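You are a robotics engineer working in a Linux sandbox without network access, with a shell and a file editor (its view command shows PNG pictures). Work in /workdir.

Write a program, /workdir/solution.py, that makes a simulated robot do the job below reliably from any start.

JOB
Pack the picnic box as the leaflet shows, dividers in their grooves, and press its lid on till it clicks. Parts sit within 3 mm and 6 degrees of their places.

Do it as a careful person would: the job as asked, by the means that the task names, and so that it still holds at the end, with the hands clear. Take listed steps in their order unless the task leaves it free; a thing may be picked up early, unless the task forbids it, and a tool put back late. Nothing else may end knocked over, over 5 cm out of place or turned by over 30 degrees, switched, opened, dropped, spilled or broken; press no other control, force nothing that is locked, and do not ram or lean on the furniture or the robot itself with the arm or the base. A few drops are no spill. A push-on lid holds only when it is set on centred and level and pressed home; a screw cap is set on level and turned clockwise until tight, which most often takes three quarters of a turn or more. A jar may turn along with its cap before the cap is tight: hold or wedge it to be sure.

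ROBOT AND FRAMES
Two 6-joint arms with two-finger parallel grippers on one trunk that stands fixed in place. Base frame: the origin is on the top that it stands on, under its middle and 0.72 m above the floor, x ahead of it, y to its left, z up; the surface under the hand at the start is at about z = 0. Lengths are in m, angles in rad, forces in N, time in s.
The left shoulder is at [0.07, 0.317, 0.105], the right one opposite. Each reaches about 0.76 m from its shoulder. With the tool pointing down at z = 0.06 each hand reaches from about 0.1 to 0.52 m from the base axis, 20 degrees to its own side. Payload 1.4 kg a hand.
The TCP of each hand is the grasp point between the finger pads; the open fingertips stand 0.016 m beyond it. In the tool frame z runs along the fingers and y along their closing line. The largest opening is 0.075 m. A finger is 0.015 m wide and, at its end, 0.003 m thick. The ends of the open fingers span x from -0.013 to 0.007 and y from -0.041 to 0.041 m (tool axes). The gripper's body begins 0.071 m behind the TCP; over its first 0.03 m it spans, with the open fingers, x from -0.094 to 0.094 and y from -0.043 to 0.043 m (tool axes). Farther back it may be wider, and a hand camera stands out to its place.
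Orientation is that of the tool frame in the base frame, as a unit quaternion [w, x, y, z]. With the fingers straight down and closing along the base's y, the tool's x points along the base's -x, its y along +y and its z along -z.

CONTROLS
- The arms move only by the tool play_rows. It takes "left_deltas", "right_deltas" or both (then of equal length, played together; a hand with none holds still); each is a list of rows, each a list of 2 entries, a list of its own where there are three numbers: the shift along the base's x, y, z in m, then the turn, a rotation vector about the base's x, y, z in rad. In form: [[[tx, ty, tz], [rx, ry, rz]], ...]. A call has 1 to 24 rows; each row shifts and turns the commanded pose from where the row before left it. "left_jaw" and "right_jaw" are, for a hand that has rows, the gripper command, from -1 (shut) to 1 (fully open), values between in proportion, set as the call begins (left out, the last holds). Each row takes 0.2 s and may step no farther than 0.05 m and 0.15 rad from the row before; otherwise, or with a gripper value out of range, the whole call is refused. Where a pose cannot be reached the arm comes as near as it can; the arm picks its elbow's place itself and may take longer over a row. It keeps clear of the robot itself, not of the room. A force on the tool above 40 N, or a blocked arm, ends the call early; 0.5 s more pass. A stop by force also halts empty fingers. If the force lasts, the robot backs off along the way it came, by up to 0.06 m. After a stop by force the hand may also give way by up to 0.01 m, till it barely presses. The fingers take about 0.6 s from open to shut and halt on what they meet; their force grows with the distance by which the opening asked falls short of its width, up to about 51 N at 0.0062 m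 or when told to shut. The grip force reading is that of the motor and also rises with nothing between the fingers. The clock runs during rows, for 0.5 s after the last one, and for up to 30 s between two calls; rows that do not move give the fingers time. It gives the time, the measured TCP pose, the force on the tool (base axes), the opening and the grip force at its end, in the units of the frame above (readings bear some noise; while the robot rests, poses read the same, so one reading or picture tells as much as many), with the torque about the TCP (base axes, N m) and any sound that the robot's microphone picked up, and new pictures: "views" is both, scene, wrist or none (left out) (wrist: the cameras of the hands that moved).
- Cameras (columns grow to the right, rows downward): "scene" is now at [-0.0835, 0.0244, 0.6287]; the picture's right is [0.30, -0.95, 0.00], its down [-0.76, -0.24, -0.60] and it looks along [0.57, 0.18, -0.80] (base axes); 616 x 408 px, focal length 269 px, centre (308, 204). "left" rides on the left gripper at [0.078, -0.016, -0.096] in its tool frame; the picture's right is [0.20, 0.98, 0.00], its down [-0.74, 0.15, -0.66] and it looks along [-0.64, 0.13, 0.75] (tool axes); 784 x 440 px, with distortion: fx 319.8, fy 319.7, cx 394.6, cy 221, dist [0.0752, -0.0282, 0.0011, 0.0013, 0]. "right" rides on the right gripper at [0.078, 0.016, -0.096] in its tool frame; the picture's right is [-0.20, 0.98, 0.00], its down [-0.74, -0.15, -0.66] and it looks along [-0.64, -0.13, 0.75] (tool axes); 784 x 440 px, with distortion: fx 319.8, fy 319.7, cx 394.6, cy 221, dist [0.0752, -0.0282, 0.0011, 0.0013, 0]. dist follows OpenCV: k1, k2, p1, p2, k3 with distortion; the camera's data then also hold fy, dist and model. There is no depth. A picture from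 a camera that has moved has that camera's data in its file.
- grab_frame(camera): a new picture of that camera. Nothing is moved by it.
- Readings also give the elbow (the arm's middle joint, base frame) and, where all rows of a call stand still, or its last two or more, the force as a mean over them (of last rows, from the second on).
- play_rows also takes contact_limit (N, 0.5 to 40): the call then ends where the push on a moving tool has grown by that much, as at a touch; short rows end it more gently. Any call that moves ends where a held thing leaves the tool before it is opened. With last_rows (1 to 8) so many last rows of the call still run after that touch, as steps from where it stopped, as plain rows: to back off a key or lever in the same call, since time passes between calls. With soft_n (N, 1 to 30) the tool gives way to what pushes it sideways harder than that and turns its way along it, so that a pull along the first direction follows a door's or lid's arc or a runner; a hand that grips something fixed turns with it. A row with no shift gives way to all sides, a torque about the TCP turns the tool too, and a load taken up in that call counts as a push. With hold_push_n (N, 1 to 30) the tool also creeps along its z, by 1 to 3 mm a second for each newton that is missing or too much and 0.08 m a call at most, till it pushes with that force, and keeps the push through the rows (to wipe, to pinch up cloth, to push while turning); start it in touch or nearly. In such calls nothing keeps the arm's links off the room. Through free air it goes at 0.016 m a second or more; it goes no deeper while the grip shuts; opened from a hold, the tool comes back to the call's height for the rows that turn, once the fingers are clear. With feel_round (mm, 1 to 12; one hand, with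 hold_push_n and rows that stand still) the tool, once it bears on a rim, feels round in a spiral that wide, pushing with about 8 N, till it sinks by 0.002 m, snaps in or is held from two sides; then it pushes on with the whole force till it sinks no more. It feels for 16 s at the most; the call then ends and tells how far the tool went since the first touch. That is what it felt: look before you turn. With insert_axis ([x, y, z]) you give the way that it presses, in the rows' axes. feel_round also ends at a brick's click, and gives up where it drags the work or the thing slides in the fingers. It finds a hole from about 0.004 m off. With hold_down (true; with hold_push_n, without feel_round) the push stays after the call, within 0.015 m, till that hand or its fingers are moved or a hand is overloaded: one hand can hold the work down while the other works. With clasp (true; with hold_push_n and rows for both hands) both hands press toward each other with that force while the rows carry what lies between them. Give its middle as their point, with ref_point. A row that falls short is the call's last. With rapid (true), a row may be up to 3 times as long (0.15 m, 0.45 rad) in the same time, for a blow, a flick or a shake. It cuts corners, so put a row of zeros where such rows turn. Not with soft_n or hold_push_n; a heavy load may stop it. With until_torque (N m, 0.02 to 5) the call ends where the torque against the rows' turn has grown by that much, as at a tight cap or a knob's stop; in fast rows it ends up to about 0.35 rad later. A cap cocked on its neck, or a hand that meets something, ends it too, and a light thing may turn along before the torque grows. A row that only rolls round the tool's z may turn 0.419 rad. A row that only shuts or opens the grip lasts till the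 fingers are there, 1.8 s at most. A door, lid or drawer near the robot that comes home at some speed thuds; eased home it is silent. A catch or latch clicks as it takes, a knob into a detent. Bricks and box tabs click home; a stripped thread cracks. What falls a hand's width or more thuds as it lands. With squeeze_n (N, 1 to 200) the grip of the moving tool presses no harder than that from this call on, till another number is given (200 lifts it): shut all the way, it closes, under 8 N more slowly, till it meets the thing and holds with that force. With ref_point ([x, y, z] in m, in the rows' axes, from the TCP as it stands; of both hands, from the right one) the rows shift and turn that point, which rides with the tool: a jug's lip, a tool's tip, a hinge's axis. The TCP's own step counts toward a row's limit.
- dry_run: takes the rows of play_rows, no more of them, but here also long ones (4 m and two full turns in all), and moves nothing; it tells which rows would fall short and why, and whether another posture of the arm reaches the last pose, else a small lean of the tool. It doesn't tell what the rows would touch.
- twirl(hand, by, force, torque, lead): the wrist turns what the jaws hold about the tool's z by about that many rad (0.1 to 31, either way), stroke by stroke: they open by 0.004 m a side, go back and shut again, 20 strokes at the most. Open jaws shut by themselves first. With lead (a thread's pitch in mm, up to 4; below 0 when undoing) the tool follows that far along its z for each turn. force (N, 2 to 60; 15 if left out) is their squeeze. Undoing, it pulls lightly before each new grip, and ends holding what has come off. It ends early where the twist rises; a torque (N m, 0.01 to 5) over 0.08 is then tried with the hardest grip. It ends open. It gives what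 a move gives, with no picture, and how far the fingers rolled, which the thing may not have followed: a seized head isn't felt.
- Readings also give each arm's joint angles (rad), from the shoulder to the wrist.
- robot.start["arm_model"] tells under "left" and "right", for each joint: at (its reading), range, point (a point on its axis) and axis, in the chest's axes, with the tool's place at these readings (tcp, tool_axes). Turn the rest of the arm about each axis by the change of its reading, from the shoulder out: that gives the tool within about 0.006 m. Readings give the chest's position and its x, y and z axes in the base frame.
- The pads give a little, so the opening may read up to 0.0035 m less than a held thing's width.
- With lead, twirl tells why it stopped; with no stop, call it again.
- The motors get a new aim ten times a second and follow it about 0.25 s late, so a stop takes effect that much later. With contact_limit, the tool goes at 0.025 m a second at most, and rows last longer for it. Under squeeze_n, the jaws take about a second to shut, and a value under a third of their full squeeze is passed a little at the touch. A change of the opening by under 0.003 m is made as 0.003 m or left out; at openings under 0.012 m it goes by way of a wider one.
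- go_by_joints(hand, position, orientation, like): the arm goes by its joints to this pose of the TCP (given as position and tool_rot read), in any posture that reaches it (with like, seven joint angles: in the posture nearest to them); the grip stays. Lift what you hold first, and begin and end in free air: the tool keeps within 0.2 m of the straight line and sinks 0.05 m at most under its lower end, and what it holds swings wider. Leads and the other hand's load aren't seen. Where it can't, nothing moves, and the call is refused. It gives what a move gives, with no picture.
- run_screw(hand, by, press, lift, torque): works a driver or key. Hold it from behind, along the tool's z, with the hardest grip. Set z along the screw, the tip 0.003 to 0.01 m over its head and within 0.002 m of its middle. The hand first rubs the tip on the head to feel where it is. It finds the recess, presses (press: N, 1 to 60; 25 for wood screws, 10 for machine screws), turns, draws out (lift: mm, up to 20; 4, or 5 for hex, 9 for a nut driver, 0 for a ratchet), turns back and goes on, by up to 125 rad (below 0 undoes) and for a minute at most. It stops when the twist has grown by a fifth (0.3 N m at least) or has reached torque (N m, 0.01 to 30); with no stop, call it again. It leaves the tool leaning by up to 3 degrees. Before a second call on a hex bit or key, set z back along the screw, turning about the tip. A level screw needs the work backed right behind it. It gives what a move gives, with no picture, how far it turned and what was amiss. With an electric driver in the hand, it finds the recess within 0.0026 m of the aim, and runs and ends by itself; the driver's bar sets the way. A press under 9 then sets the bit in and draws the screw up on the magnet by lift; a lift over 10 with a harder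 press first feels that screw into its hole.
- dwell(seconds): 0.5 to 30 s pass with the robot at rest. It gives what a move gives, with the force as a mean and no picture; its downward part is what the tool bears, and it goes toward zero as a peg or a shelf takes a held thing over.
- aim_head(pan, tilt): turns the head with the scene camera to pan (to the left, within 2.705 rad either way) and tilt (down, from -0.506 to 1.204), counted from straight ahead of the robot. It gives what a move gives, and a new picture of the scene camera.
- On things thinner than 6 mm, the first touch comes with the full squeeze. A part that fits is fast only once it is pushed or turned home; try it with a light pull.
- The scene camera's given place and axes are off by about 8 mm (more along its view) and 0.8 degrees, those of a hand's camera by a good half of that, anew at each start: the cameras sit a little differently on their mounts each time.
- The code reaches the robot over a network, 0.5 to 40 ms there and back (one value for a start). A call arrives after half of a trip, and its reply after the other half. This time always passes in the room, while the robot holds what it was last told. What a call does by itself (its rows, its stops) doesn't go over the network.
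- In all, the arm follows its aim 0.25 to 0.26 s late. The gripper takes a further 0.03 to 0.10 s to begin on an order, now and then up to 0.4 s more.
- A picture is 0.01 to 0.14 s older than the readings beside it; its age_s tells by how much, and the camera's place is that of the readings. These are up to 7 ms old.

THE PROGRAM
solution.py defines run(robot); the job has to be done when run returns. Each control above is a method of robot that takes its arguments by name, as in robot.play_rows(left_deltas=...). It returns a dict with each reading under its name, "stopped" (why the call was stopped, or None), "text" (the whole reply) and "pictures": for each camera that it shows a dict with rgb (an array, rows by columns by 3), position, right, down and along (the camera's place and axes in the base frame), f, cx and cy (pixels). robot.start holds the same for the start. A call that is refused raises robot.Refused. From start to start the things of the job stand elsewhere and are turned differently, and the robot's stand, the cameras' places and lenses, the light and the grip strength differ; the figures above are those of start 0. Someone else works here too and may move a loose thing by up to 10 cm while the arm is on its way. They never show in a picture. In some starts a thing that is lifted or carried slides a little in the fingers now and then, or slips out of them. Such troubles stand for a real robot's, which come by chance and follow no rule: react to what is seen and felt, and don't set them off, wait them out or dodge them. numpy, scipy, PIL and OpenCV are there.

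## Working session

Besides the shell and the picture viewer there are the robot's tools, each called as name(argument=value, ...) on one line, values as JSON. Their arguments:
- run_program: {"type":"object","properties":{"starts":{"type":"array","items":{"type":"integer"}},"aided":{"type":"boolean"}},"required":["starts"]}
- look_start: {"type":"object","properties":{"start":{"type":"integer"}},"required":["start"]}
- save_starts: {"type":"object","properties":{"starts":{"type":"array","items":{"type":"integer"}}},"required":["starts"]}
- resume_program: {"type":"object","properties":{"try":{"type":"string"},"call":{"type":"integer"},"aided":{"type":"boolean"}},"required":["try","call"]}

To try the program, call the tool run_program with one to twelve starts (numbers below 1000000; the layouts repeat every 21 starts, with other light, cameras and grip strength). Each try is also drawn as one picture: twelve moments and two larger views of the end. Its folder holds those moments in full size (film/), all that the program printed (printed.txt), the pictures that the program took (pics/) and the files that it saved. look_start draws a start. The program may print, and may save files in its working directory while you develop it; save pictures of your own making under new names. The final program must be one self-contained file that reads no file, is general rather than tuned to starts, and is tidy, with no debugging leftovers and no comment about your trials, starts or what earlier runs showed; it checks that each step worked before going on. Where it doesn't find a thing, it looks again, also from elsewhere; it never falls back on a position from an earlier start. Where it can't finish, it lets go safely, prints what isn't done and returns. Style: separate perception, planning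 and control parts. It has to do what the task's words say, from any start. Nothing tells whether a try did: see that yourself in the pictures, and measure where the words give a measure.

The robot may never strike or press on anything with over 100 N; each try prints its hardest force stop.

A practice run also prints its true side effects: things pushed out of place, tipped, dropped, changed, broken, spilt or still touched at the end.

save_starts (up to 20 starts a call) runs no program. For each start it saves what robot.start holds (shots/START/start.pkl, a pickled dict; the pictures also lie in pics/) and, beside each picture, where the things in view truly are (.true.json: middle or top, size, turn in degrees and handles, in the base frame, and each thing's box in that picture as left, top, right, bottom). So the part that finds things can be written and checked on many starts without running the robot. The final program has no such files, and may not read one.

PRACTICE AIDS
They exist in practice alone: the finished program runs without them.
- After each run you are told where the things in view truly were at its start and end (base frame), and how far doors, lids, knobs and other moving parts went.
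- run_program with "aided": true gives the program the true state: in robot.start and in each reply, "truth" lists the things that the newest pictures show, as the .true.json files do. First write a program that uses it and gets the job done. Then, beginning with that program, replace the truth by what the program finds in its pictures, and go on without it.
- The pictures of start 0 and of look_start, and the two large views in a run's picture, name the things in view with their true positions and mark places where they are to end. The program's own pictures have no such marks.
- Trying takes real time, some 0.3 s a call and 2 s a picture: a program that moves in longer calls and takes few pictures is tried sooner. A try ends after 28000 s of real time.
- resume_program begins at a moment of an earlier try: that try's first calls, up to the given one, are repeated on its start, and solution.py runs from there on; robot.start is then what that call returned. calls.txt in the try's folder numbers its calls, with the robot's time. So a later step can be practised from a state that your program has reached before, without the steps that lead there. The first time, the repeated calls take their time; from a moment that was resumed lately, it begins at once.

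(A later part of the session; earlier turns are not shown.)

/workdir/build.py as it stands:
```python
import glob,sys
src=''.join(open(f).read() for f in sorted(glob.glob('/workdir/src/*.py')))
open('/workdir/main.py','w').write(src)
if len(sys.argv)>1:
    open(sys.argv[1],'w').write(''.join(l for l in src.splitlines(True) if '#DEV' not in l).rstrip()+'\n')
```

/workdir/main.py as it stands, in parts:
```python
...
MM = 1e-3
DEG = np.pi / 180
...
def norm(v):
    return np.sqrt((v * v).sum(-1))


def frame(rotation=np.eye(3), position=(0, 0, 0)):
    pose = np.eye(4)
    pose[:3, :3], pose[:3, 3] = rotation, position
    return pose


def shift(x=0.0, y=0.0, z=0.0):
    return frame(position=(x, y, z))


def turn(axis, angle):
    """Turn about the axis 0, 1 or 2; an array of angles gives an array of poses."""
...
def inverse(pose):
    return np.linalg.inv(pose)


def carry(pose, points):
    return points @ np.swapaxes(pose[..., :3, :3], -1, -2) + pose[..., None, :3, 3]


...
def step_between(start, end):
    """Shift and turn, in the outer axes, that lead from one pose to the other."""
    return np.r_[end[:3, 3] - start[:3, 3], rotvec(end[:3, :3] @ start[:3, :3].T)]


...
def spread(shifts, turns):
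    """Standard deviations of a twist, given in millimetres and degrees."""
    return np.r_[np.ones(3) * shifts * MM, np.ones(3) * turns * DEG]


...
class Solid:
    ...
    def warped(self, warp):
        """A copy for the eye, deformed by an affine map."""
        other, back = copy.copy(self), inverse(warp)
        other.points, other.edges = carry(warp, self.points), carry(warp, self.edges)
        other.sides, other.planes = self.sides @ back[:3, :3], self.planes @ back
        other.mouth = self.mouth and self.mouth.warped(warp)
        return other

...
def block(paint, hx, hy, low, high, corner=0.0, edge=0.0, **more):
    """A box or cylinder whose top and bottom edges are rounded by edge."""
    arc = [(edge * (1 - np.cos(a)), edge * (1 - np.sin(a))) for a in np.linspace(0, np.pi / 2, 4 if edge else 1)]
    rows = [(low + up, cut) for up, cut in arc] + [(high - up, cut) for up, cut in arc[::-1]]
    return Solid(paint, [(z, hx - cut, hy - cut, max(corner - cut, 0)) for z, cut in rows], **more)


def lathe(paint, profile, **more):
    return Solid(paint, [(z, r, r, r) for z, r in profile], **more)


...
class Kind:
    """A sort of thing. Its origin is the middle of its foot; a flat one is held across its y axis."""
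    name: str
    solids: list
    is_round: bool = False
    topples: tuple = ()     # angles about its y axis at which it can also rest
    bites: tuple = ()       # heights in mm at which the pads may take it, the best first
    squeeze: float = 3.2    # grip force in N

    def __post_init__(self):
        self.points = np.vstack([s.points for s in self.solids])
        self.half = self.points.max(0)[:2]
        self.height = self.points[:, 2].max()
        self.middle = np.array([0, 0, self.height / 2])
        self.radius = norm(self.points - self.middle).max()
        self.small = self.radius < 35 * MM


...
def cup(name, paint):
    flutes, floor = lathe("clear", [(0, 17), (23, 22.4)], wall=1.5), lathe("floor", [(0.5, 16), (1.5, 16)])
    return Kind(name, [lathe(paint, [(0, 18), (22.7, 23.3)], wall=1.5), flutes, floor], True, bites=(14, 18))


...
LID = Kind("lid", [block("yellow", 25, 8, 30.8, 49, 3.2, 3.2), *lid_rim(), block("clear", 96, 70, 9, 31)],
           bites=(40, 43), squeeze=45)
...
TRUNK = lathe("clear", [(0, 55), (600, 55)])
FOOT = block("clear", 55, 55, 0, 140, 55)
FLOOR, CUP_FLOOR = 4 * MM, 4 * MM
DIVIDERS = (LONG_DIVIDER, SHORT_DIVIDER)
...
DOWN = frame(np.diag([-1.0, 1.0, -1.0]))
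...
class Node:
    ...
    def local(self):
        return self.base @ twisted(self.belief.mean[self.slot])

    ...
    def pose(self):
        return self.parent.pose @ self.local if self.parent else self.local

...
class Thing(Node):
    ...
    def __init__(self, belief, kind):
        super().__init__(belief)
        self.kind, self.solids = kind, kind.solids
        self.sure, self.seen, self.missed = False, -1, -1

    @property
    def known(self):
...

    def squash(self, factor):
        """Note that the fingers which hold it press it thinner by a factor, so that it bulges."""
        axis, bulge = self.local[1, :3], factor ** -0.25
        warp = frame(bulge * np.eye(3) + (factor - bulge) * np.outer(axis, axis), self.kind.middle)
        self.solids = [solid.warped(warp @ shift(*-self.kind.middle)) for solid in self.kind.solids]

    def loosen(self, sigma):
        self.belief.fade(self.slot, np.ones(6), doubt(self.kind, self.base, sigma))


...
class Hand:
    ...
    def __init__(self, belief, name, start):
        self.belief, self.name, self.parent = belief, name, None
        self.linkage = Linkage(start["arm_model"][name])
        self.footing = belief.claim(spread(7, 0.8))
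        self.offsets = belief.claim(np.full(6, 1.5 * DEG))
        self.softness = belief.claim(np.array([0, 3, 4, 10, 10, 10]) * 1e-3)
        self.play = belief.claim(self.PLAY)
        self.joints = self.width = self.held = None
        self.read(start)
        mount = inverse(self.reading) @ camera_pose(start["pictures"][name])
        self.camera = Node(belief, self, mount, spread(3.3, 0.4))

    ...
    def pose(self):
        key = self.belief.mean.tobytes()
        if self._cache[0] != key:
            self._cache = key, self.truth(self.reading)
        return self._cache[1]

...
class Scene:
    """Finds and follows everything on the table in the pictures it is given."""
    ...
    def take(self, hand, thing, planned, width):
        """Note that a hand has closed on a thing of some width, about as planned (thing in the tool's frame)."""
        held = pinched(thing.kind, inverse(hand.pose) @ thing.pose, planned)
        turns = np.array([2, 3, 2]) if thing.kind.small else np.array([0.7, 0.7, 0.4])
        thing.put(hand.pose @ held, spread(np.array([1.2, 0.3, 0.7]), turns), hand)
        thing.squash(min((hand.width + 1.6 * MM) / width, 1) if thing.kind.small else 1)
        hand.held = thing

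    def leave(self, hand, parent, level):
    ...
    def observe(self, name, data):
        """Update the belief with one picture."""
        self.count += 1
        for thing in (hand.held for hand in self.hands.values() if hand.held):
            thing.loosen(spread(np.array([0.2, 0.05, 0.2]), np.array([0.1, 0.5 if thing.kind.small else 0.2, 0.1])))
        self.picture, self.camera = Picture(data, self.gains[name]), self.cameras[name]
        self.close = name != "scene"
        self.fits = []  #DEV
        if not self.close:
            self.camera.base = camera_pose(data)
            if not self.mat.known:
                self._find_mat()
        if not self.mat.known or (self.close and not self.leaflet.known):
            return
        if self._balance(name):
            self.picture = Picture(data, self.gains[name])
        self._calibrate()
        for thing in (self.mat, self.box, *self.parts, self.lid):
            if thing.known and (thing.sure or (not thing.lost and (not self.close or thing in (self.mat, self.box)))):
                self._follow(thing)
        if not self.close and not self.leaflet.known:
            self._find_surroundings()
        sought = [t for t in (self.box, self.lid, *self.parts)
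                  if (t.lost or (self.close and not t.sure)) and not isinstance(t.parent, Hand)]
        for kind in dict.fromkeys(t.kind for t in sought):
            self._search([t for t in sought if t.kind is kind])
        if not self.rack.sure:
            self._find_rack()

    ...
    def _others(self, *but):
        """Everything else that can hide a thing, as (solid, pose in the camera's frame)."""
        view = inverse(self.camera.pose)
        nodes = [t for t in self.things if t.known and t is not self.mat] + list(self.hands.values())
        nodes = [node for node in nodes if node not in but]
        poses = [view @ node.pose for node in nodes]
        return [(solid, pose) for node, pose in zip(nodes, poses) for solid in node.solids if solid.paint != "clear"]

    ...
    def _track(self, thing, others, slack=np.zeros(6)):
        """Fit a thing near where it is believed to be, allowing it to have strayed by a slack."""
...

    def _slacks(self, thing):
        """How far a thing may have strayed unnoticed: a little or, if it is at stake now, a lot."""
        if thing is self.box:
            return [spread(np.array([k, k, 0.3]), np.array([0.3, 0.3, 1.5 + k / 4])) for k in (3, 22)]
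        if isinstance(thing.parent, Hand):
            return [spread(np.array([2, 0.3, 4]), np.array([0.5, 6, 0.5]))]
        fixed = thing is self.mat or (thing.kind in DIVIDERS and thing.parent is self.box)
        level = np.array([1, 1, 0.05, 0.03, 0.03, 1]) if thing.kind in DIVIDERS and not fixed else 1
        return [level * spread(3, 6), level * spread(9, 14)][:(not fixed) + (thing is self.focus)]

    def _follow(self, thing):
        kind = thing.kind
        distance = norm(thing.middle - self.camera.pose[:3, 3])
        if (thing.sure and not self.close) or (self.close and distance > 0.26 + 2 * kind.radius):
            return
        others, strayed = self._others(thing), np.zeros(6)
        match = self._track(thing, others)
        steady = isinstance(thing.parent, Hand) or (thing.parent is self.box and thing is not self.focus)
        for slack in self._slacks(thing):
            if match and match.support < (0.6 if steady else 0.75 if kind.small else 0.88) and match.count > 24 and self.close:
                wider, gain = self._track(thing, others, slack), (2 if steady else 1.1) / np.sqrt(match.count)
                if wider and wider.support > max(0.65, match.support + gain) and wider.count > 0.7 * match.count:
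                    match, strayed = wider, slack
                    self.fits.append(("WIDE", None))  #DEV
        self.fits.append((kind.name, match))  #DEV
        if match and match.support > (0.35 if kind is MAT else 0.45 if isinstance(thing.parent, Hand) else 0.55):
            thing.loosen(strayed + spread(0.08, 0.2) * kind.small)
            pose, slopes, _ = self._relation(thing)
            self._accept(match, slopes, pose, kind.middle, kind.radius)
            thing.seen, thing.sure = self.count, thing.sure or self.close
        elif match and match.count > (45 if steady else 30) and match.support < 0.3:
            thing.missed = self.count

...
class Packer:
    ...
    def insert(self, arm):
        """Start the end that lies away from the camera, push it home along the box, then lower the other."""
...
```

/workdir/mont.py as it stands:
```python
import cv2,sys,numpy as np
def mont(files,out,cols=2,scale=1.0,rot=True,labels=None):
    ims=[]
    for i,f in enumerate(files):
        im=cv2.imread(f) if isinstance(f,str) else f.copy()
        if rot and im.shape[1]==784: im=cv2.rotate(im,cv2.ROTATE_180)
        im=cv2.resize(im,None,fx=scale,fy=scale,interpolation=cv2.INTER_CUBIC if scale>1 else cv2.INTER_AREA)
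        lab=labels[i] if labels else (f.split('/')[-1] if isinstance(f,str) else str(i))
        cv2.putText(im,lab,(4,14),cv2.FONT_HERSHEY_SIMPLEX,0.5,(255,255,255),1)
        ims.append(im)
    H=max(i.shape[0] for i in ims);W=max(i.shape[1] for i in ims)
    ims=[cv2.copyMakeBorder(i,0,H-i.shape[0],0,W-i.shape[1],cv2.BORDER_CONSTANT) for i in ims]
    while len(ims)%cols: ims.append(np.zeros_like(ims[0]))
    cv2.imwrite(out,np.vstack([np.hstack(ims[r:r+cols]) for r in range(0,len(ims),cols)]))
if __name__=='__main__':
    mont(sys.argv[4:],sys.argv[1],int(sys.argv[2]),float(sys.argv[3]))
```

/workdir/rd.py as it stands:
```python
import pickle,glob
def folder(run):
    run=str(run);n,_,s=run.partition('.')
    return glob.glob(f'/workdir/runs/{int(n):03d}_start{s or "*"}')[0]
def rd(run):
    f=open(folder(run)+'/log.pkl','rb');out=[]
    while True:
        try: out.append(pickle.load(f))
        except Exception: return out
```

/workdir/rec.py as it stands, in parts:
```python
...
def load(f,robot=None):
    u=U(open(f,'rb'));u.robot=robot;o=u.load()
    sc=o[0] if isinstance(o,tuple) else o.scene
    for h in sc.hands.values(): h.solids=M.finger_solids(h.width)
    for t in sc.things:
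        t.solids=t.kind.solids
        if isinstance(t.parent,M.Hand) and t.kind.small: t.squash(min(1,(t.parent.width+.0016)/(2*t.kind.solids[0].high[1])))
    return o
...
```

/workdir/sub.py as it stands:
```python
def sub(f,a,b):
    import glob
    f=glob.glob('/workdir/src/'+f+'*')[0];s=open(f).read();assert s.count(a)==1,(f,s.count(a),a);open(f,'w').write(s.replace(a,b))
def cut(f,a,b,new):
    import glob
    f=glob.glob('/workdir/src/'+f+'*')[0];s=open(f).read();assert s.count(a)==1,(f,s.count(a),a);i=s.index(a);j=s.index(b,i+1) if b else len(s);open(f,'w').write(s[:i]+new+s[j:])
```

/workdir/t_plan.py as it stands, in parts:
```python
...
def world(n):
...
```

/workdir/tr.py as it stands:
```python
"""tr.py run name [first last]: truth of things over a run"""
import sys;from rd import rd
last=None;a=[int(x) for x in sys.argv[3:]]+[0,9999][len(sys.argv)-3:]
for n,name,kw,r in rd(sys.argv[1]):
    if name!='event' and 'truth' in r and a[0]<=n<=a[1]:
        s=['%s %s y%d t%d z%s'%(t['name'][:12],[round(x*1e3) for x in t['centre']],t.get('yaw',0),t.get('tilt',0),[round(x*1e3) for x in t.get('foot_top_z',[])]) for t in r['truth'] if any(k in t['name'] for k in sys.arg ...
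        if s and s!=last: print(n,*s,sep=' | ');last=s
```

```bash
cd /workdir; python3 replay.py 15.5 250 306 | cut -c1-200; cat rv.py
```

```text
251 r H err(0.6 1.2 7.6) true(-64.4 -24.9 71.0) t3/1 box92 LD94 SD80 rol89 BC84 RC78 PC63 lid18
253 r H err(1.2 0.6 7.0) true(-64.4 -24.9 52.0) t1/1 box96 LD100 SD59 rol85 BC78 RC80 PC68 lid20
255 r H err(1.2 0.4 4.1) true(-64.5 -25.9 23.0) t1/0 box97 LD99 SD64 rol92 rol100 BC64 RC64 PC53 lid30
257 r H err(1.5 0.9 1.7) true(-64.5 -25.9 23.0) t0/0 box98 LD99 SD78 rol94 rol100 WIDE BC77 RC71 PC58 lid19
260 r B err(-0.4 -0.5 0.4) true(-64.5 -25.9 23.0) t0/0 box93 LD100 SD93 rol91 BC86 RC74 PC96 lid21
262 r B err(-0.6 -2.4 4.0) true(-64.4 -22.9 15.0) t1/0 box89 LD80 SD81 rol59 rol70 rol93 WIDE BC91 RC58 WIDE PC100 lid6 lid*88
264 r B err(2.5 -1.3 4.5) true(-64.4 -22.9 15.0) t1/0 box86 LD83 SD99 rol96 rol96 rol99 rol89 WIDE BC93 RC75 PC97 lid88
266 r B err(0.9 -0.3 2.7) true(-64.4 -22.9 15.0) t0/0 box95 LD87 rol88 rol97 BC80 RC91 PC90 lid92
268 r B err(0.7 -0.2 2.5) true(-64.4 -22.9 15.0) t0/0 box97 LD97 rol96 rol93 BC80 RC78 PC100 lid91
270 r B err(0.7 -0.2 2.2) true(-64.4 -22.9 15.0) t0/0 box91 LD100 rol91 rol91 rol97 BC68 RC60 PC100 lid92
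274 r H err(0.9 -0.9 1.7) true(-64.5 -25.9 71.0) t2/0 box85 LD92 rol94 rol94 rol100 BC73 RC86 PC0 lid68
276 r H err(0.9 -0.9 1.1) true(-65.4 -24.9 50.0) t0/1 box81 LD94 SD64 rol94 rol96 rol99 BC62 RC72 PC0 lid86
278 r H err(0.8 -1.0 1.0) true(-64.4 -23.9 16.0) t1/0 box98 LD93 SD91 rol62 rol91 rol96 BC74 RC55 WIDE PC91 lid90
281 r B err(1.1 -1.1 3.5) true(-64.4 -23.9 15.0) t1/0 box96 LD83 rol96 rol93 rol100 WIDE BC88 RC83 PC92 lid76
283 r B err(-0.5 -0.6 1.2) true(-21.3 41.4 19.0) t1/0 box99 LD88 SD97 rol91 rol100 rol98 rol96 BC94 RC76 PC100 lid82
285 r B err(-0.5 -0.5 1.2) true(-21.3 41.4 19.0) t1/0 box95 LD96 SD96 rol85 rol84 rol85 rol92 BC69 RC80 lid91
287 r B err(-0.3 -0.5 1.3) true(-21.3 41.4 19.0) t1/0 box96 LD89 SD92 rol86 rol100 rol100 rol95 BC89 RC83 PC95 lid82
289 r B err(-0.2 -0.5 1.4) true(-21.3 41.4 19.0) t1/0 box97 LD88 SD96 rol86 rol100 rol100 rol93 BC85 RC83 PC93 lid84
290 s B err(-1.5 -71.1 5.6) true(-63.3 42.1 19.0) t88/0 rol*91
292 r B err(-1.6 -71.1 5.6) true(-63.3 42.1 19.0) t88/0 box91 LD82 SD86 rol80 rol93 rol90 BC83 RC75 lid90
294 r B err(-3.0 -72.5 10.2) true(-63.3 42.1 19.0) t76/0 box89 LD81 SD78 rol73 rol95 BC60 RC68 lid88 rol*62
296 r B err(2.7 -70.2 7.0) true(-63.3 42.1 19.0) t86/0 box93 LD85 SD92 rol97 rol93 rol96 BC87 RC81 lid90 rol*57
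298 r B err(-2.4 -66.3 -1.3) true(-63.3 42.1 19.0) t80/0 box91 LD84 SD98 rol90 rol90 rol91 BC72 RC81 lid91 rol*64
300 r B err(-0.2 -1.4 3.1) true(-63.3 42.1 19.0) t1/0 box96 LD89 SD4 WIDE rol100 rol68 rol98 BC81 RC68 PC91 lid71 SD*78
302 r B err(-0.2 -0.9 2.5) true(-63.3 42.1 19.0) t1/0 box99 LD90 rol77 rol100 BC78 RC76 PC84 lid81 rol*60
304 r B err(-0.1 -0.8 2.2) true(-63.3 42.1 19.0) t1/0 WIDE box96 LD91 SD67 rol91 rol88 rol92 BC74 RC89 lid81
306 r B err(-0.1 -0.8 2.0) true(-63.3 42.1 19.0) t1/0 box91 LD93 SD57 rol87 rol88 rol95 BC69 RC87 PC14 lid78
"""rv.py run scale w h idx[:x:y].. : replay with current code and draw overlays to v/a.png"""
import sys
from replay import *
from mont import mont
s=float(sys.argv[2]);w,h=int(sys.argv[3]),int(sys.argv[4]);ids={int(a.split(':')[0]):[int(v) for v in a.split(':')[1:]] or ([392,220] if w>700 else [385,290]) for a in sys.argv[5:]};ims=[];lab=[]
for n,nm,sc,truth in replay(sys.argv[1],max(ids),min(ids)):
    if n in ids:
        x,y=ids[n];im=cv2.cvtColor((255*(sc.picture.rgb.clip(0,255)/255)**.8).astype('u1'),cv2.COLOR_RGB2BGR)
        if sc.close: im=cv2.rotate(im,cv2.ROTATE_180)
        x0,y0=x-w//2,y-h//2
        im=cv2.resize(cv2.copyMakeBorder(im,200,200,200,200,0)[y0+200:y0+200+h,x0+200:x0+200+w],None,fx=s,fy=s,interpolation=cv2.INTER_CUBIC)
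        for _,m in sc.fits:
            if m is None: continue
            o,e,st,miss,sw=m.dbg
            for u,k,dd in zip(o.pixels,st,miss):
                if sc.close: u=sc.picture.size-1-u
                cv2.circle(im,tuple(np.round((u-(x0,y0)+.5)*s-.5).astype(int)),1,(0,255,0) if k>.1 and abs(dd)<.5 else (255,255,0) if k>.1 and abs(dd)<1 else (255,0,255),-1)
        ims.append(im);lab.append(str(n))
mont(ims,'/workdir/v/a.png',max(1,int(1600/(w*s))) if len(ims)>1 else 1,1,labels=lab,rot=False)
```

```bash
cd /workdir; python3 rv.py 15.5 2 390 270 251:385:280 255:385:280 262:385:260 281:385:280
```

```text
(no output)
```

View /workdir/v/a.png

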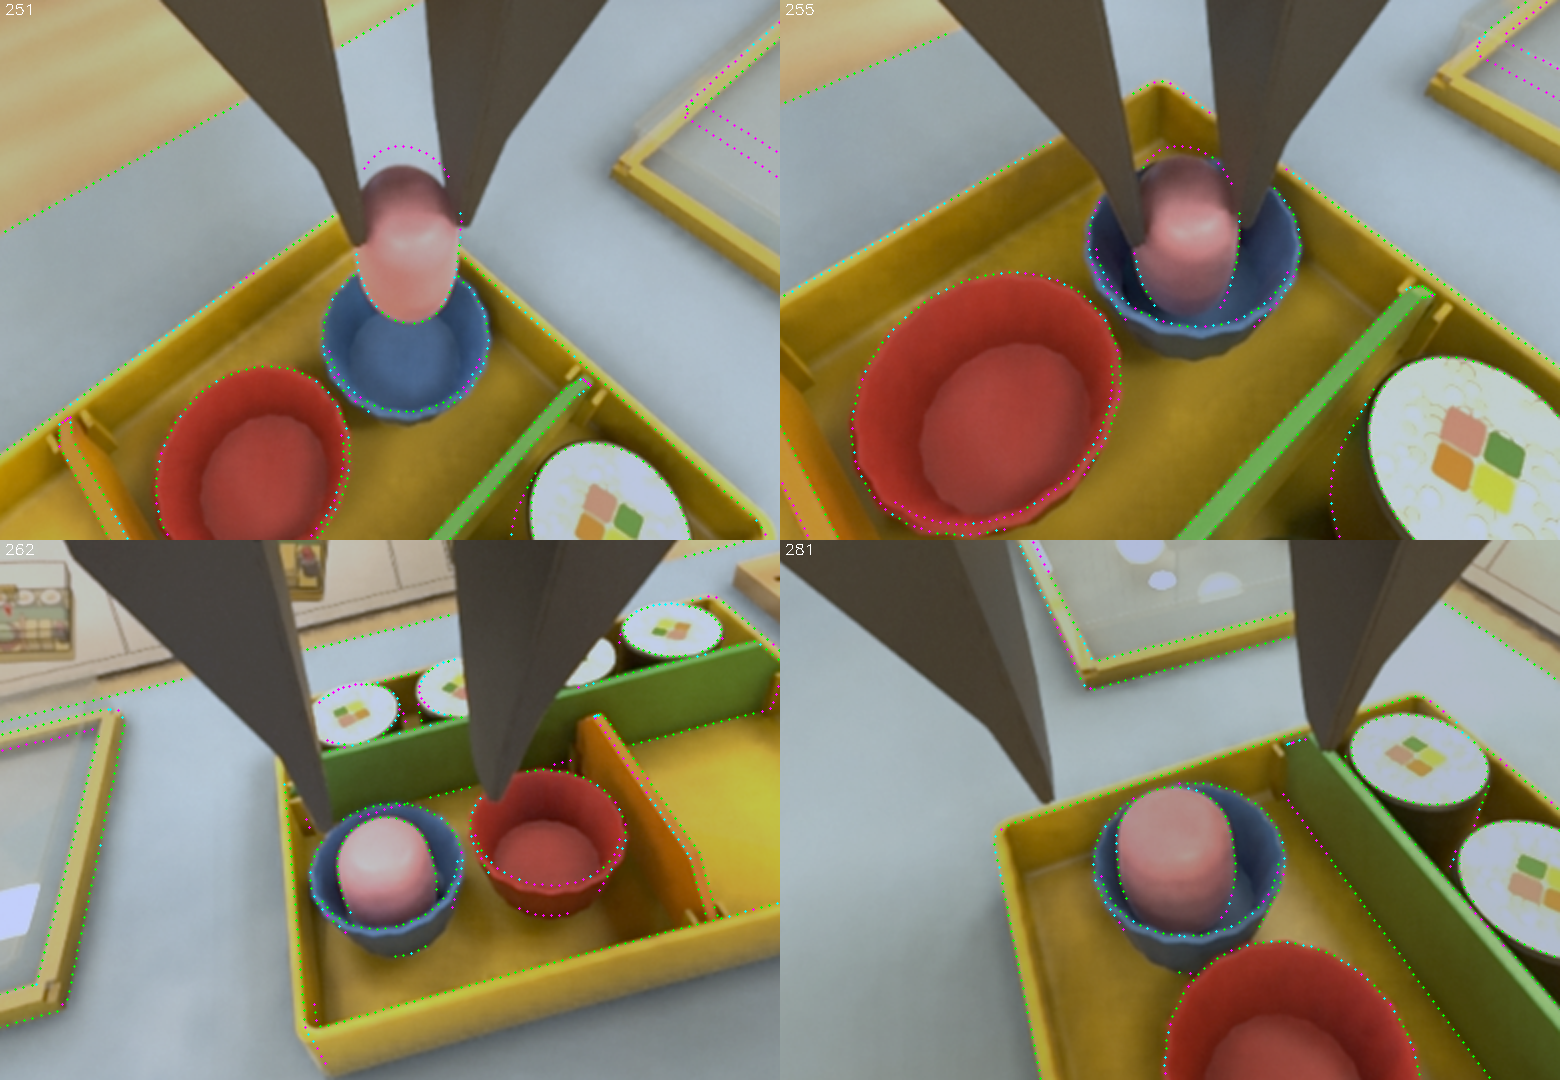

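```bash
cd /workdir; python3 tr.py 15.5 "long div,picnic box" 17 36 | cut -c1-170; sed -n '/^  17 /,/^  33 /p' runs/$(python3 -c "from rd import folder;print(folder('15.5').split('runs/')[-1])")/dev.txt | grep -v look | cut -c1-130
```

```text
17 | long divider [379, -104, 58] y-90 t3 z[36, 79] | picnic box [360, -102, 19] y-90 t0 z[6, 32]
19 | long divider [378, -105, 57] y-90 t3 z[35, 79] | picnic box [360, -102, 19] y-90 t0 z[6, 32]
21 | long divider [379, -104, 58] y-90 t3 z[36, 80] | picnic box [360, -102, 19] y-90 t0 z[6, 32]
23 | long divider [378, -104, 57] y-90 t3 z[36, 79] | picnic box [360, -102, 19] y-90 t0 z[6, 32]
25 | long divider [377, -106, 46] y-90 t3 z[23, 68] | picnic box [360, -102, 19] y-90 t0 z[6, 32]
26 | long divider [378, -105, 47] y-90 t4 z[24, 70] | picnic box [360, -101, 19] y-90 t0 z[6, 32]
28 | long divider [377, -103, 47] y-90 t4 z[24, 70] | picnic box [360, -99, 19] y-90 t0 z[6, 32]
30 | long divider [377, -103, 46] y-90 t2 z[25, 66] | picnic box [360, -99, 19] y-90 t0 z[6, 32]
33 | long divider [378, -103, 85] y-90 t2 z[65, 104] | picnic box [360, -99, 19] y-90 t0 z[6, 32]
34 | long divider [378, -99, 85] y-90 t1 z[66, 103] | picnic box [360, -99, 19] y-90 t0 z[6, 32]
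36 | long divider [378, -101, 56] y-89 t3 z[34, 77] | picnic box [360, -99, 19] y-90 t0 z[6, 32]
  17   30.0    69    slide [ 0.2  0.2  0.7  3.   1.6 -2.9] [ 0.2 -0.2  0.2]
  18   30.0    70    miss [ 0.  -0.4 -0.8 -3.4 -1.4  2.5]
  19   31.8    75    slide [-0.8 -0.4  0.3 -0.9  0.   0.3] [-0.7  0.1 -1. ]
  20   31.8    77    miss [ 0.6  1.2 -0.2  0.4  0.9  2. ]
  21   33.6    81    slide [-0.1  0.1  1.1 -0.4 -3.7 -0.4] [ 0.1 -0.2  0. ]
  22   33.6    82    miss [ 0.3  0.1 -1.3 -1.4  4.   1. ]
  23   35.6    86    slide [-0.7 -0.6  0.8  1.4 -1.   3.1] [-0.6  0.6 -0.5]
  24   35.6    87    miss [ 0.4  0.5 -0.8 -1.1  2.2 -1.4]
  25   36.9    90    slide [-1.3 -0.8 -1.7 -1.8  0.6 -4.2] [ 1.9  1.  -0.8]
  26   38.5    95    slide [-0.8 -2.3 -0.5 -7.2  1.   1.7] [-0.2 -0.4 -0.7]
  27   38.5    96    miss [ 0.6  4.1  0.5  8.9 -0.8  0.7]
  28   40.4   101    slide [ -1.2  -2.1   0.1 -11.6   0.9  -0.3] [-1.8 -2.1 -0.8]
  29   40.4   103    miss [ 1.3  3.7 -0.4 11.3 -2.8  0.4]
  30   42.4   108    slide [ -1.2  -3.7   3.6 -23.   -2.1   0.9] [1.  2.8 8.2]
  31   42.4   111    in 16.0 [ 3.6 -1.8 19.   0.2 -1.4 -0. ]
  31   42.4   111 SETBACK it has not found its grooves
  31   42.4   111 ===  long divider
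  32   43.7   115  shut 2.0 2.8 50.9
  33   45.4   119    slide [-0.7  0.6 -1.9  4.3  1.3 -0.1] [-0.4  0.2 -1.4]
```

```bash
cd /workdir; cat tune.py | head -50; python3 - <<'E'
import json,glob
for f in sorted(glob.glob('shots/5/pics/*scene.true.json')):
    for t in json.load(open(f)) if isinstance(json.load(open(f)),list) else json.load(open(f))['things']:
        if any(k in t['name'] for k in ('cup','cake','bottle','omel','lid')): print({k:v for k,v in t.items() if k not in ('box',)})
E
```

```text
from main import *
import main,pickle,sys,copy
from mont import mont
from scipy.optimize import least_squares
np.set_printoptions(linewidth=200,suppress=True,precision=2)
def lidk(p):
    hx,hy,hz,he,sx,sy,st,sh,fw,fz,ft,ex,ey=p
    S=[block('yellow',hx,hy,hz,49,he,he)]
    prof=[(0,0,st),(fz,0,fw),(sh,0,fw),(ft,st,fw)]
    for s in(-1,1):
        S.append(Solid('rim',[(z,sx-ex,(b-a)/2,0,0,s*(sy-(a+b)/2)) for z,a,b in prof]))
        S.append(Solid('rim',[(z,(b-a)/2,sy-ey,0,s*(sx-(a+b)/2),0) for z,a,b in prof]))
    return S
SH={'cake':(lambda p,c:[lathe(c,list(zip([0,.6,2,5,12,20,25,28,30,31],p)))],[12,13.5,14.5,15,15,15,14.3,12.6,9.5,4],1.5),
 'bottle':(lambda p,c:[lathe('dark',[(0,p[0]-p[6]),(p[6],p[0]),(p[1],p[0]),(p[2],p[3])]),lathe('red',[(p[2],p[4]),(39-p[5],p[4]),(39,p[4]-p[5])])],[10.5,26,29,8,7,.7,.8],2),
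 'omelette':(lambda p,c:[block('yellow',p[0],p[1],0,p[2],p[3],p[4])],[9.5,21,29,4,4],1),
 'cup':(lambda p,c:[lathe(c,[(0,p[0]),(p[2],p[1])],wall=1.5)],[17.5,23.2,23],1.5),
 'roll':(lambda p,c:[block('dark',p[0],p[0],0,30,p[0],p[1],capped=True),lathe('rice',[(p[3]-.1,p[2]),(p[3],p[2])])],[18,1,16.8,30],.7),
 'box':(lambda p,c:[Solid('yellow',[(0,p[0]-p[4],p[1]-p[4],max(p[3]-p[4],.1)),(p[5],p[0],p[1],p[3]),(p[2]-p[6],p[0],p[1],p[3]),(p[2],p[0]-p[6],p[1]-p[6],p[3]-p[6])],wall=3)],[95,69,26,5,1,1,.6],1),
 'lid':(lambda p,c:lidk(p),[25,8,33,2,98.5,72.5,3,7,6.5,6,8,1.5,1.5],2),
 'divider':(lambda p,c:[Solid(c,[(0,h,p[1],0),(34-p[2],h,p[1],0),(34,h-p[3],p[1],0)]) for h in[(91.5 if c=='green' else 41)+p[0]]],[0,1.5,11,11],1)}
def tune(name,views,out=None,p0=None,fixed=()):
    f,p,sg=SH[name];p=np.array(p if p0 is None else p0,float);p0=p.copy()
    sg=np.ones(len(p))*sg;sg[list(fixed)]=1e-3
    for it in range(4):
        data=[];ims=[]
        for v in views:
            S=f(p,v['c']);m=fit(v['pic'],S,v['pose'],v['cov'],v['others'],v.get('start'))
            if m is None or m.support<.3: continue
            o=Outline(v['pic'],S,m.pose,v['others'],2.);e,s=o.edges(np.full(len(o),5. if it<2 else 3.));v['start']=m.pose
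            idx=np.array([np.abs(x.distance(o.points) if not x.wall else (o.points@x.planes[:,:3].T+x.planes[:,3]).max(1))+(o.paints!=x.paint) for x in S]).argmin(0)
            k=s>.2;data.append((v,m.pose,v['pic'].rays(e[k])[:,:2],idx[k],s[k]))
            im=cv2.cvtColor(v['pic'].rgb.clip(0,255).astype('u1'),cv2.COLOR_RGB2BGR);lo=np.maximum(o.pixels.min(0)-8,0).astype(int);hi=(o.pixels.max(0)+8).astype(int);z=380/max(hi-lo)
            im=cv2.resize(im[lo[1]:hi[1],lo[0]:hi[0]],None,fx=z,fy=z,interpolation=cv2.INTER_CUBIC);d=abs(((e-o.pixels)*o.normals).sum(1))
            for u,a,b in zip(o.pixels,d,s): cv2.circle(im,tuple(((u-lo+.5)*z).astype(int)),1,(0,255,0) if a<.5 and b>.1 else (255,255,0) if a<1 and b>.1 else (0,0,255),-1)
            ims.append(cv2.rotate(im,cv2.ROTATE_180))
        def res(S,pose,xy,idx):
            r=np.zeros(len(xy))
            for j in set(idx):
                c=in_front(carry(pose,S[j].points));h=cv2.convexHull((c[:,:2]/c[:,2:]).astype('f4'),returnPoints=False).ravel();h=(c[:,:2]/c[:,2:])[h];t=np.roll(h,-1,0)-h;n=t[:,::-1]*(1,-1)/norm(t)[:,None].clip(1e-12)
                r[idx==j]=((xy[idx==j,None]-h)*n).sum(-1).max(1)*320
            return r
        H=np.diag(1/sg**2);g=-(p-p0)/sg**2;allr=[];cache={}
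        for v,pose,xy,idx,s in data:
            if v['c'] not in cache: cache[v['c']]=[f(p,v['c'])]+[f(p+.05*e,v['c']) for e in np.eye(len(p))]
            Ss=cache[v['c']];r=res(Ss[0],pose,xy,idx);allr.append(r)
            Jm=np.array([(res(Ss[0],pose@twisted(e*1e-5),xy,idx)-r)/1e-5 for e in np.eye(6)]+[(res(S,pose,xy,idx)-r)/.05 for S in Ss[1:]]).T
            W=s/(1+(r/(1. if it<2 else .5))**2)/.7**2;A=Jm.T@(Jm*W[:,None]);b=-Jm.T@(W*r);Pi=np.linalg.inv(v['cov']);A[:6,:6]+=Pi;b[:6]-=Pi@twist_of(inverse(v['pose'])@pose)
            K=A[6:,:6]@np.linalg.inv(A[:6,:6]);H+=A[6:,6:]-K@A[:6,6:];g+=b[6:]-K@b[:6]
        p=p+np.linalg.solve(H,g);r=np.concatenate(allr)
{'name': 'sauce bottle', 'centre': [0.498, -0.394, 0.026], 'size': [0.021, 0.021, 0.039], 'yaw': -116.0, 'tilt': 0, 'foot_top_z': [0.006, 0.045]}
{'name': 'fluted cup', 'centre': [0.092, 0.073, 0.011], 'size': [0.047, 0.045, 0.023], 'yaw': 175.0, 'tilt': 0, 'foot_top_z': [0.0, 0.023]}
{'name': 'rice cake', 'centre': [0.214, -0.232, 0.022], 'size': [0.03, 0.03, 0.031], 'yaw': -10.0, 'tilt': 0, 'foot_top_z': [0.006, 0.037]}
{'name': 'fluted cup', 'centre': [0.105, -0.114, 0.011], 'size': [0.047, 0.045, 0.023], 'yaw': -135.0, 'tilt': 0, 'foot_top_z': [0.0, 0.023]}
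{'name': 'rice cake', 'centre': [0.219, -0.304, 0.022], 'size': [0.03, 0.03, 0.031], 'yaw': -40.0, 'tilt': 0, 'foot_top_z': [0.006, 0.037]}
{'name': 'omelette slice', 'centre': [0.331, -0.309, 0.021], 'size': [0.019, 0.042, 0.029], 'yaw': 21.0, 'tilt': 0, 'foot_top_z': [0.006, 0.035]}
{'name': 'omelette slice', 'centre': [0.315, -0.445, 0.018], 'size': [0.019, 0.042, 0.029], 'yaw': 162.0, 'tilt': 10, 'foot_top_z': [0.0, 0.036]}
{'name': 'snap lid', 'centre': [0.385, 0.24, 0.031], 'size': [0.197, 0.145, 0.049], 'yaw': -90.0, 'tilt': 0, 'foot_top_z': [0.006, 0.055]}
```

```bash
cd /workdir; python3 rv.py 15.5 4 195 150 237:385:300 255:285:350 262:385:285 262:385:285 260:385:300 281:385:300 >/dev/null
```

```text
(no output)
```

View /workdir/v/a.png

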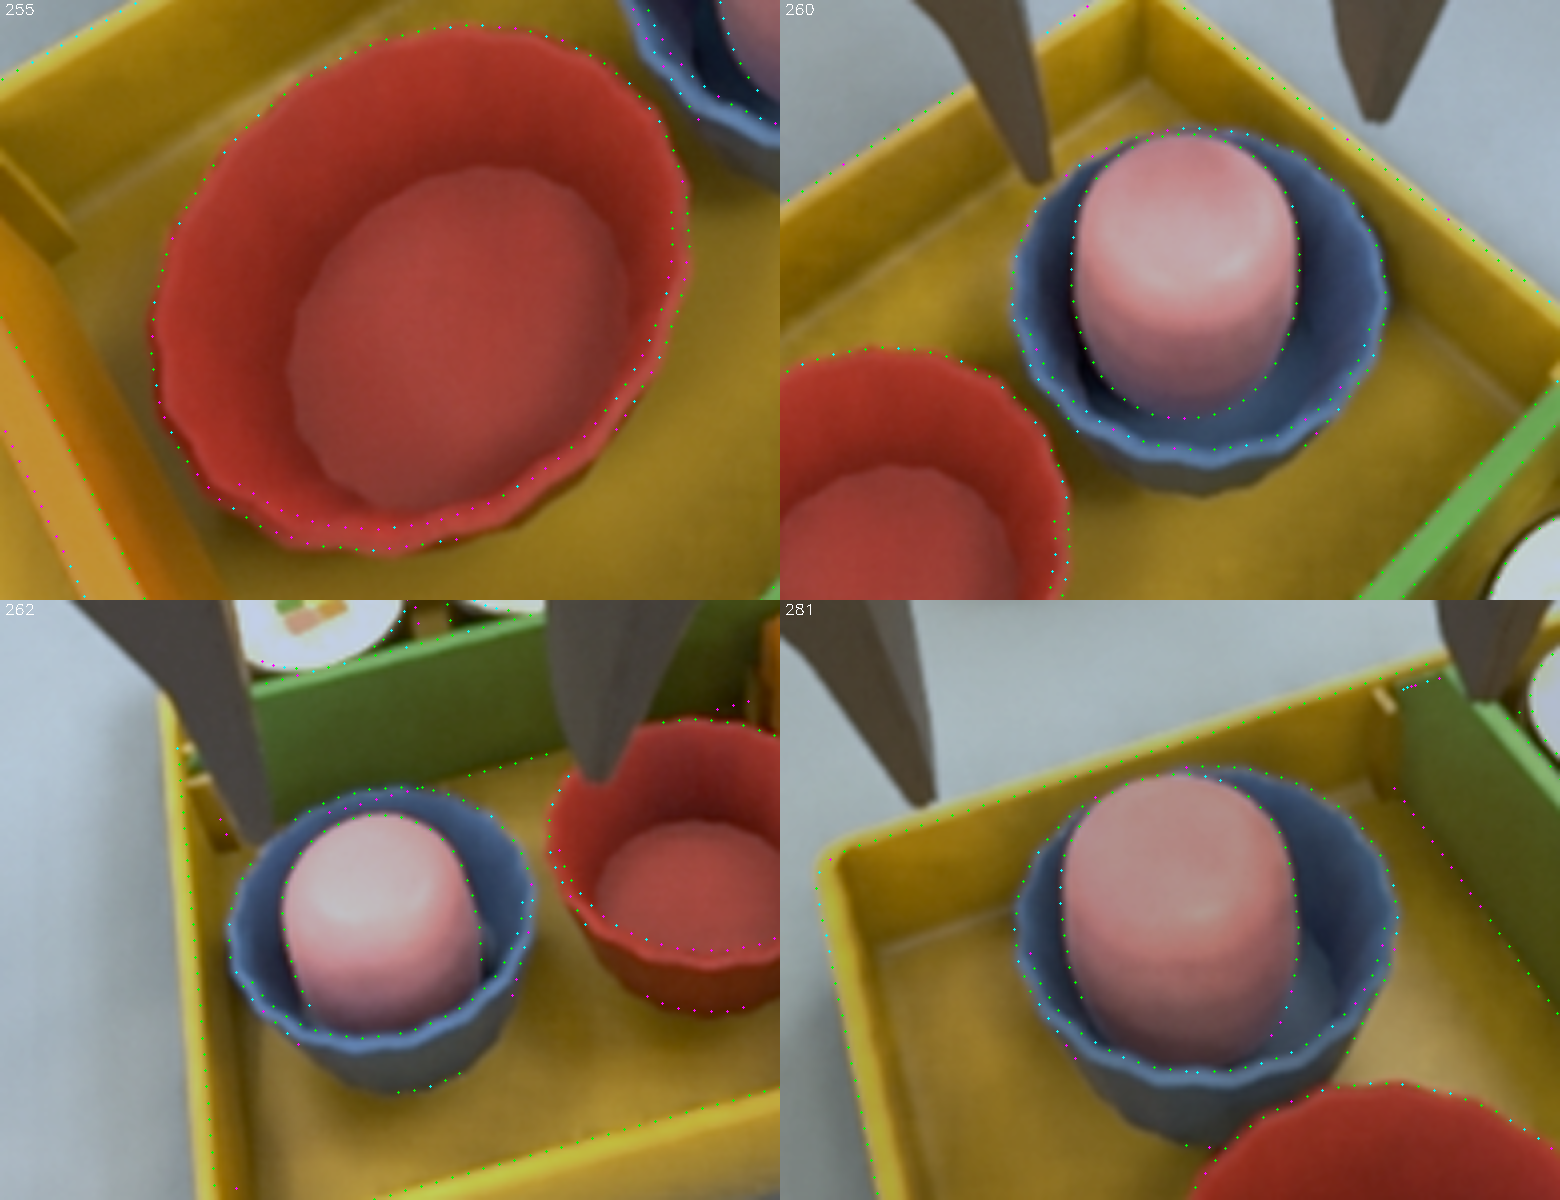

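```bash
cd /workdir; cat sub.py; cat > e.py <<'E'
from sub import *
sub('b','lathe(paint, [(0, 18), (22.7, 23.3)], wall=1.5), flutes','lathe(paint, [(0, 18), (22.7, 23.3)], wall=1.1), flutes')
sub('b','''    squeeze: float = 3.2    # grip force in N
''','''    squeeze: float = 0.0    # grip force in N; soft food has none set, and is held by a slight dent
''')
sub('b','True, bites=(14, 18))','True, bites=(14, 18), squeeze=4)')
sub('b','FOOT = block("clear", 55, 55, 0, 140, 55)','FOOT = block("clear", 58, 58, 0, 250, 58)')
cut('d','    def squash(self, factor):','    def loosen','''    def squash(self, factor):
        """Note that the fingers which hold it press it thinner by a factor."""
        axis = self.local[1, :3]
        warp = frame(np.eye(3) + (factor - 1) * np.outer(axis, axis), self.kind.middle)
        self.solids = [solid.warped(warp @ shift(*-self.kind.middle)) for solid in self.kind.solids]

''')
sub('d','''        self.sure, self.seen, self.missed = False, -1, -1
''','''        self.sure, self.seen, self.missed = False, -1, -1
        self.packed = False     # checked in its place, and left alone since
''')
sub('d','self.joints = self.width = self.held = None','self.joints = self.width = self.held = self.girth = None')
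sub('d','''        thing.squash(min((hand.width + 1.6 * MM) / width, 1) if thing.kind.small else 1)
        hand.held = thing
''','''        hand.held, hand.girth = thing, width
''')
sub('d','''        for thing in (hand.held for hand in self.hands.values() if hand.held):
            thing.loosen(spread(np.array([0.2, 0.05, 0.2]), np.array([0.1, 0.5 if thing.kind.small else 0.2, 0.1])))
''','''        for hand, thing in ((hand, hand.held) for hand in self.hands.values() if hand.held):
            thing.loosen(spread(np.array([0.2, 0.05, 0.2]), np.array([0.1, 0.5 if thing.kind.small else 0.2, 0.1])))
            if not thing.kind.squeeze:
                thing.squash(np.clip((hand.width + 0.4 * MM) / hand.girth, 0.6, 1))
''')
cut('d','    def _slacks(self, thing):','        self.fits.append((kind.name, match))','''    def _slacks(self, thing):
        """The ways in which a thing may have strayed unnoticed, each with the support below which it is tried."""
        if thing is self.box:
            return [(spread(np.array([k, k, 0.3]), np.array([0.3, 0.3, 1.5 + k / 4])), 0.88) for k in (3, 22)]
        if isinstance(thing.parent, Hand):
            return [(spread(np.array([k / 2, 0.3, k]), np.array([0.5, 6, 0.5])), 0.8) for k in (3, 7)]
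        flat, at_stake = np.array([1, 1, 0.05, 0.03, 0.03, 1]), thing is self.focus
        if thing.parent is self.box and thing.kind.small:
            return [(flat * spread(3, 6), 0.7), (spread(4, 10), 0.5 * at_stake)]
        if thing is self.mat or (thing.kind in DIVIDERS and thing.parent is self.box):
            return [(spread(3, 6), 0.7 * at_stake)]
        level, bound = flat if thing.kind in DIVIDERS else 1, 0.75 if thing.kind.small else 0.88
        return [(level * spread(3, 6), bound), (level * spread(9, 14), bound * at_stake)]

    def _follow(self, thing):
        kind = thing.kind
        distance = norm(thing.middle - self.camera.pose[:3, 3])
        if (thing.packed and kind.small) or (thing.sure and not self.close) or (self.close and distance > 0.26 + 2 * kind.radius):
            return
        others, strayed = self._others(thing), np.zeros(6)
        match = self._track(thing, others)
        steady = thing.parent is not None and kind is not LID
        for slack, bound in self._slacks(thing):
            if match and match.support < bound and match.count > 24 and self.close:
                wider, gain = self._track(thing, others, slack), (1.5 if steady else 1.1) / np.sqrt(match.count)
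                if wider and wider.support > max(0.65, match.support + gain) and wider.count > 0.7 * match.count:
                    match, strayed = wider, slack
                    self.fits.append(("WIDE", None))  #DEV
''')
sub('d','elif match and match.count > (45 if steady else 30) and match.support < 0.3:','elif match and match.count > (45 if steady else 30) and match.support < 0.3 and not thing.packed:')
E
python3 e.py; python3 - <<'E'
import json,glob,numpy as np
from main import *
R=[];
for s in range(21):
    f=glob.glob(f'shots/{s}/pics/*scene.true.json')
    if not f: continue
    T=json.load(open(f[0]));T=T if isinstance(T,list) else T['things']
    b=[t for t in T if t['name']=='picnic box'][0];B=shift(*b['centre'][:2],0)@turn(2,b['yaw']*DEG)
    for t in T:
        if any(k in t['name'] for k in ('cup','cake','bottle','omel','roll')):
            p=np.array(t['centre']);q=carry(inverse(B),p[None])[0];R.append((*q[:2],norm(p[:2]),min(norm(p[:2]-(.06,y)) for y in(.3,-.3))))
R=np.array(R);print(R.min(0),R.max(0),len(R));print(np.sort(R[:,2])[:12],np.sort(R[:,3])[:12])
E
```

```text
def sub(f,a,b):
    import glob
    f=glob.glob('/workdir/src/'+f+'*')[0];s=open(f).read();assert s.count(a)==1,(f,s.count(a),a);open(f,'w').write(s.replace(a,b))
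def cut(f,a,b,new):
    import glob
    f=glob.glob('/workdir/src/'+f+'*')[0];s=open(f).read();assert s.count(a)==1,(f,s.count(a),a);i=s.index(a);j=s.index(b,i+1) if b else len(s);open(f,'w').write(s[:i]+new+s[j:])Traceback (most recent call last):
  File "<stdin>", line 8, in <module>
IndexError: list index out of range
```

```bash
cd /workdir; cat t_plan.py; python3 - <<'E'
import json,glob,numpy as np
from main import *
np.set_printoptions(precision=3,suppress=True,linewidth=200)
R=[];
for s in range(21):
    f=glob.glob(f'shots/{s}/pics/*scene.true.json')
    if not f: continue
    T=json.load(open(f[0]));T=T if isinstance(T,list) else T['things']
    b=[t for t in T if t['name']=='picnic box']
    if not b: print('nobox',s);continue
    b=b[0];B=shift(*b['centre'][:2],0)@turn(2,b['yaw']*DEG)
    for t in T:
        if any(k in t['name'] for k in ('cup','cake','bottle','omel','roll')):
            p=np.array(t['centre']);q=carry(inverse(B),p[None])[0];R.append((*q[:2],norm(p[:2]),min(norm(p[:2]-(.06,y)) for y in(.3,-.3))))
R=np.array(R);print(R.min(0),R.max(0),len(R));print(np.sort(R[:,2])[:12],np.sort(R[:,3])[:12])
E
```

```text
from main import *
import pickle,glob,time,json,sys
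np.set_printoptions(linewidth=200,suppress=True,precision=2)
NAME={'roll':'seaweed rice roll','blue cup':'fluted cup','red cup':'fluted cup','pink cake':'rice cake','green cake':'rice cake','omelette':'omelette slice','bottle':'sauce bottle','lid':'snap lid'}
def world(n):
    st=pickle.load(open(f'shots/{n}/start.pkl','rb'));sc=Scene(st);tr=[]
    for m in range(n,70,21):
        for f in glob.glob(f'shots/{m}/pics/*.true.json'):
            for t in json.load(open(f))['things']:
                if 'size' in t and not any(t['name']==x['name'] and norm(np.array(t['centre'])-x['centre'])<.01 for x in tr): tr.append(t)
    straight=st['left_position'][0]>.3;M=shift(.35,-.03)@turn(2,-90*DEG) if straight else shift(.438,.297)@turn(2,-135*DEG);s=spread(1,1)
    sc.mat.put(M,s);sc.box.put(M@shift(.072,.01,.006),s);sc.rack.put(M@shift(.295,.075,.006),s);sc.leaflet.put(M@shift(y=.18)@turn(0,-30*DEG),s);sc.cloth.put(M@shift(-.54,-.08),s)
    for t in sc.parts+[sc.lid]:
        c=[x for x in tr if x['name']==NAME.get(t.kind.name,t.kind.name)]
        if c: x=c[0];tr.remove(x);t.put(shift(*x['centre'])@turn(2,x['yaw']*DEG)@turn(1,90*DEG*(x['tilt']>60))@shift(*-t.kind.middle),s)
    return sc
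for n in [int(a) for a in sys.argv[1:]] or range(21):
    sc=world(n);pl=Planner(sc);o='';t0=time.time()
    for t in sc.parts+[sc.lid]:
        o+=' '+''.join(w[0] for w in t.kind.name.split()).upper()+':'
        for k in range(4):
            if not t.known: o+='?';break
            mv=pl.choose(t)
            if mv is None: o+='NONE(%.2f)'%norm(t.middle-mv0) if 0 else 'NONE';break
            z=mv.tool[:3,2];p=np.degrees(np.arctan2(-mv.tool[2,0]*-1,-mv.tool[2,2]))
            o+=f'{mv.hand.name[0]}{p:.0f}/{mv.cost[0]:.1f}'
            t.put(mv.hand.pose@inverse(mv.tool),spread(1,1),mv.hand);mv.hand.width=mv.width;mv.hand.held=t
            tg=pl.place(t) if mv.spot is None else mv.spot;r=pl.set_down(mv.hand,tg,mv.width);mv.hand.held=None
            if r is None: o+='NOSET';break
            r=tg@r[0],r[1]
            if mv.spot is None:
                if len(sys.argv)>1: P=inverse(sc.box.pose)@r[0]@mv.tool;o+=f'[fin{heading(P)/DEG%360-180:.0f} tip{(P@shift(z=.0158))[2,3]*1e3:.0f} room{r[1]*1e3:.1f}]'
                break
            t.put(r[0],spread(1,1));o+='>'
        t.put(pl.place(t),spread(1,1),sc.box)
    print(n,f'{time.time()-t0:.0f}s',o,flush=True)
nobox 0
nobox 1
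nobox 2
nobox 3
nobox 4
nobox 6
nobox 7
nobox 8
nobox 9
nobox 11
nobox 12
nobox 13
nobox 14
nobox 15
nobox 16
nobox 18
nobox 19
nobox 20
[-0.488 -0.268  0.113  0.109] [0.356 0.138 0.635 0.448] 32
[0.113 0.115 0.117 0.141 0.155 0.179 0.251 0.266 0.274 0.276 0.29  0.306] [0.109 0.121 0.145 0.159 0.159 0.164 0.168 0.17  0.191 0.193 0.2   0.206]
```

```bash
cd /workdir; sed -i 's/^for n in \[int(a) for a in sys.argv\[1:\]\] or range(21):/for n in ([int(a) for a in sys.argv[1:]] or range(21)) if __name__=="__main__" else []:/' t_plan.py; python3 - <<'E'
from t_plan import *
R=[]
for n in range(21):
    sc=world(n)
    for t in sc.parts[2:]:
        if t.known:
            p=t.middle;q=carry(inverse(sc.mat.pose),p[None])[0];R.append((*q[:2],norm(p[:2]),min(norm(p[:2]-(.06,y)) for y in(.3,-.3)),n,p[0],p[1]))
R=np.array(R);np.set_printoptions(precision=3);print(R.min(0),R.max(0),len(R));print(R[np.argsort(R[:,2])[:8]]);print(R[np.argsort(R[:,3])[:10]])
E
```

```text
[-0.421 -0.303  0.092  0.086  0.     0.038 -0.458] [ 0.429  0.177  0.946  0.737 20.     0.735  0.74 ] 227
[[ 0.429 -0.086  0.092  0.245  9.     0.074  0.055]
 [ 0.412 -0.115  0.109  0.213  2.     0.066  0.087]
 [ 0.428 -0.039  0.11   0.282 18.     0.108  0.022]
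 [-0.058 -0.241  0.113  0.276 17.     0.109  0.028]
 [-0.018 -0.236  0.115  0.293 10.     0.114 -0.012]
 [ 0.426 -0.033  0.116  0.286  1.     0.114  0.019]
 [ 0.429 -0.027  0.117  0.292 20.     0.116  0.013]
 [ 0.42  -0.038  0.117  0.278 13.     0.114  0.027]]
[[ 0.255 -0.184  0.278  0.086 13.     0.128  0.247]
 [ 0.181 -0.236  0.365  0.09  15.     0.143  0.336]
 [ 0.247 -0.178  0.283  0.093 19.     0.137  0.248]
 [ 0.17  -0.234  0.374  0.101  2.     0.152  0.342]
 [ 0.252 -0.167  0.276  0.103 11.     0.142  0.237]
 [ 0.23  -0.189  0.306  0.109 17.     0.161 -0.26 ]
 [ 0.161 -0.231  0.382  0.111 19.     0.161  0.346]
 [ 0.156 -0.23   0.386  0.116  4.     0.165  0.349]
 [-0.239 -0.211  0.251  0.121 17.     0.139  0.209]
 [ 0.279 -0.148  0.245  0.122 12.     0.136  0.204]]
```

```bash
cd /workdir; cat > solution.py <<'E'
import sys; sys.path.insert(0,'/workdir')
import time
from main import *
def run(robot):
    sc=Scene(robot.start)
    for nm,goal in (('left',shift(.25,.3,.06)@DOWN),('left',shift(.14,.26,.03)@turn(2,-.6)@DOWN),('right',shift(.14,.26,.04)@turn(2,1.4)@turn(1,-.6)@DOWN),('left',shift(.9,.3,.06)@DOWN)):
        h=sc.hands[nm];up=shift(z=.07)@goal
        rows=[step_between(a,b).reshape(2,3).tolist() for a,b in ((h.reading,up),(up,goal))]
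        t=time.time();r=robot.dry_run(**{nm+'_deltas':rows});print(h.linkage.slack(goal),time.time()-t,r)
E
python3 build.py
```

```text
(no output)
```

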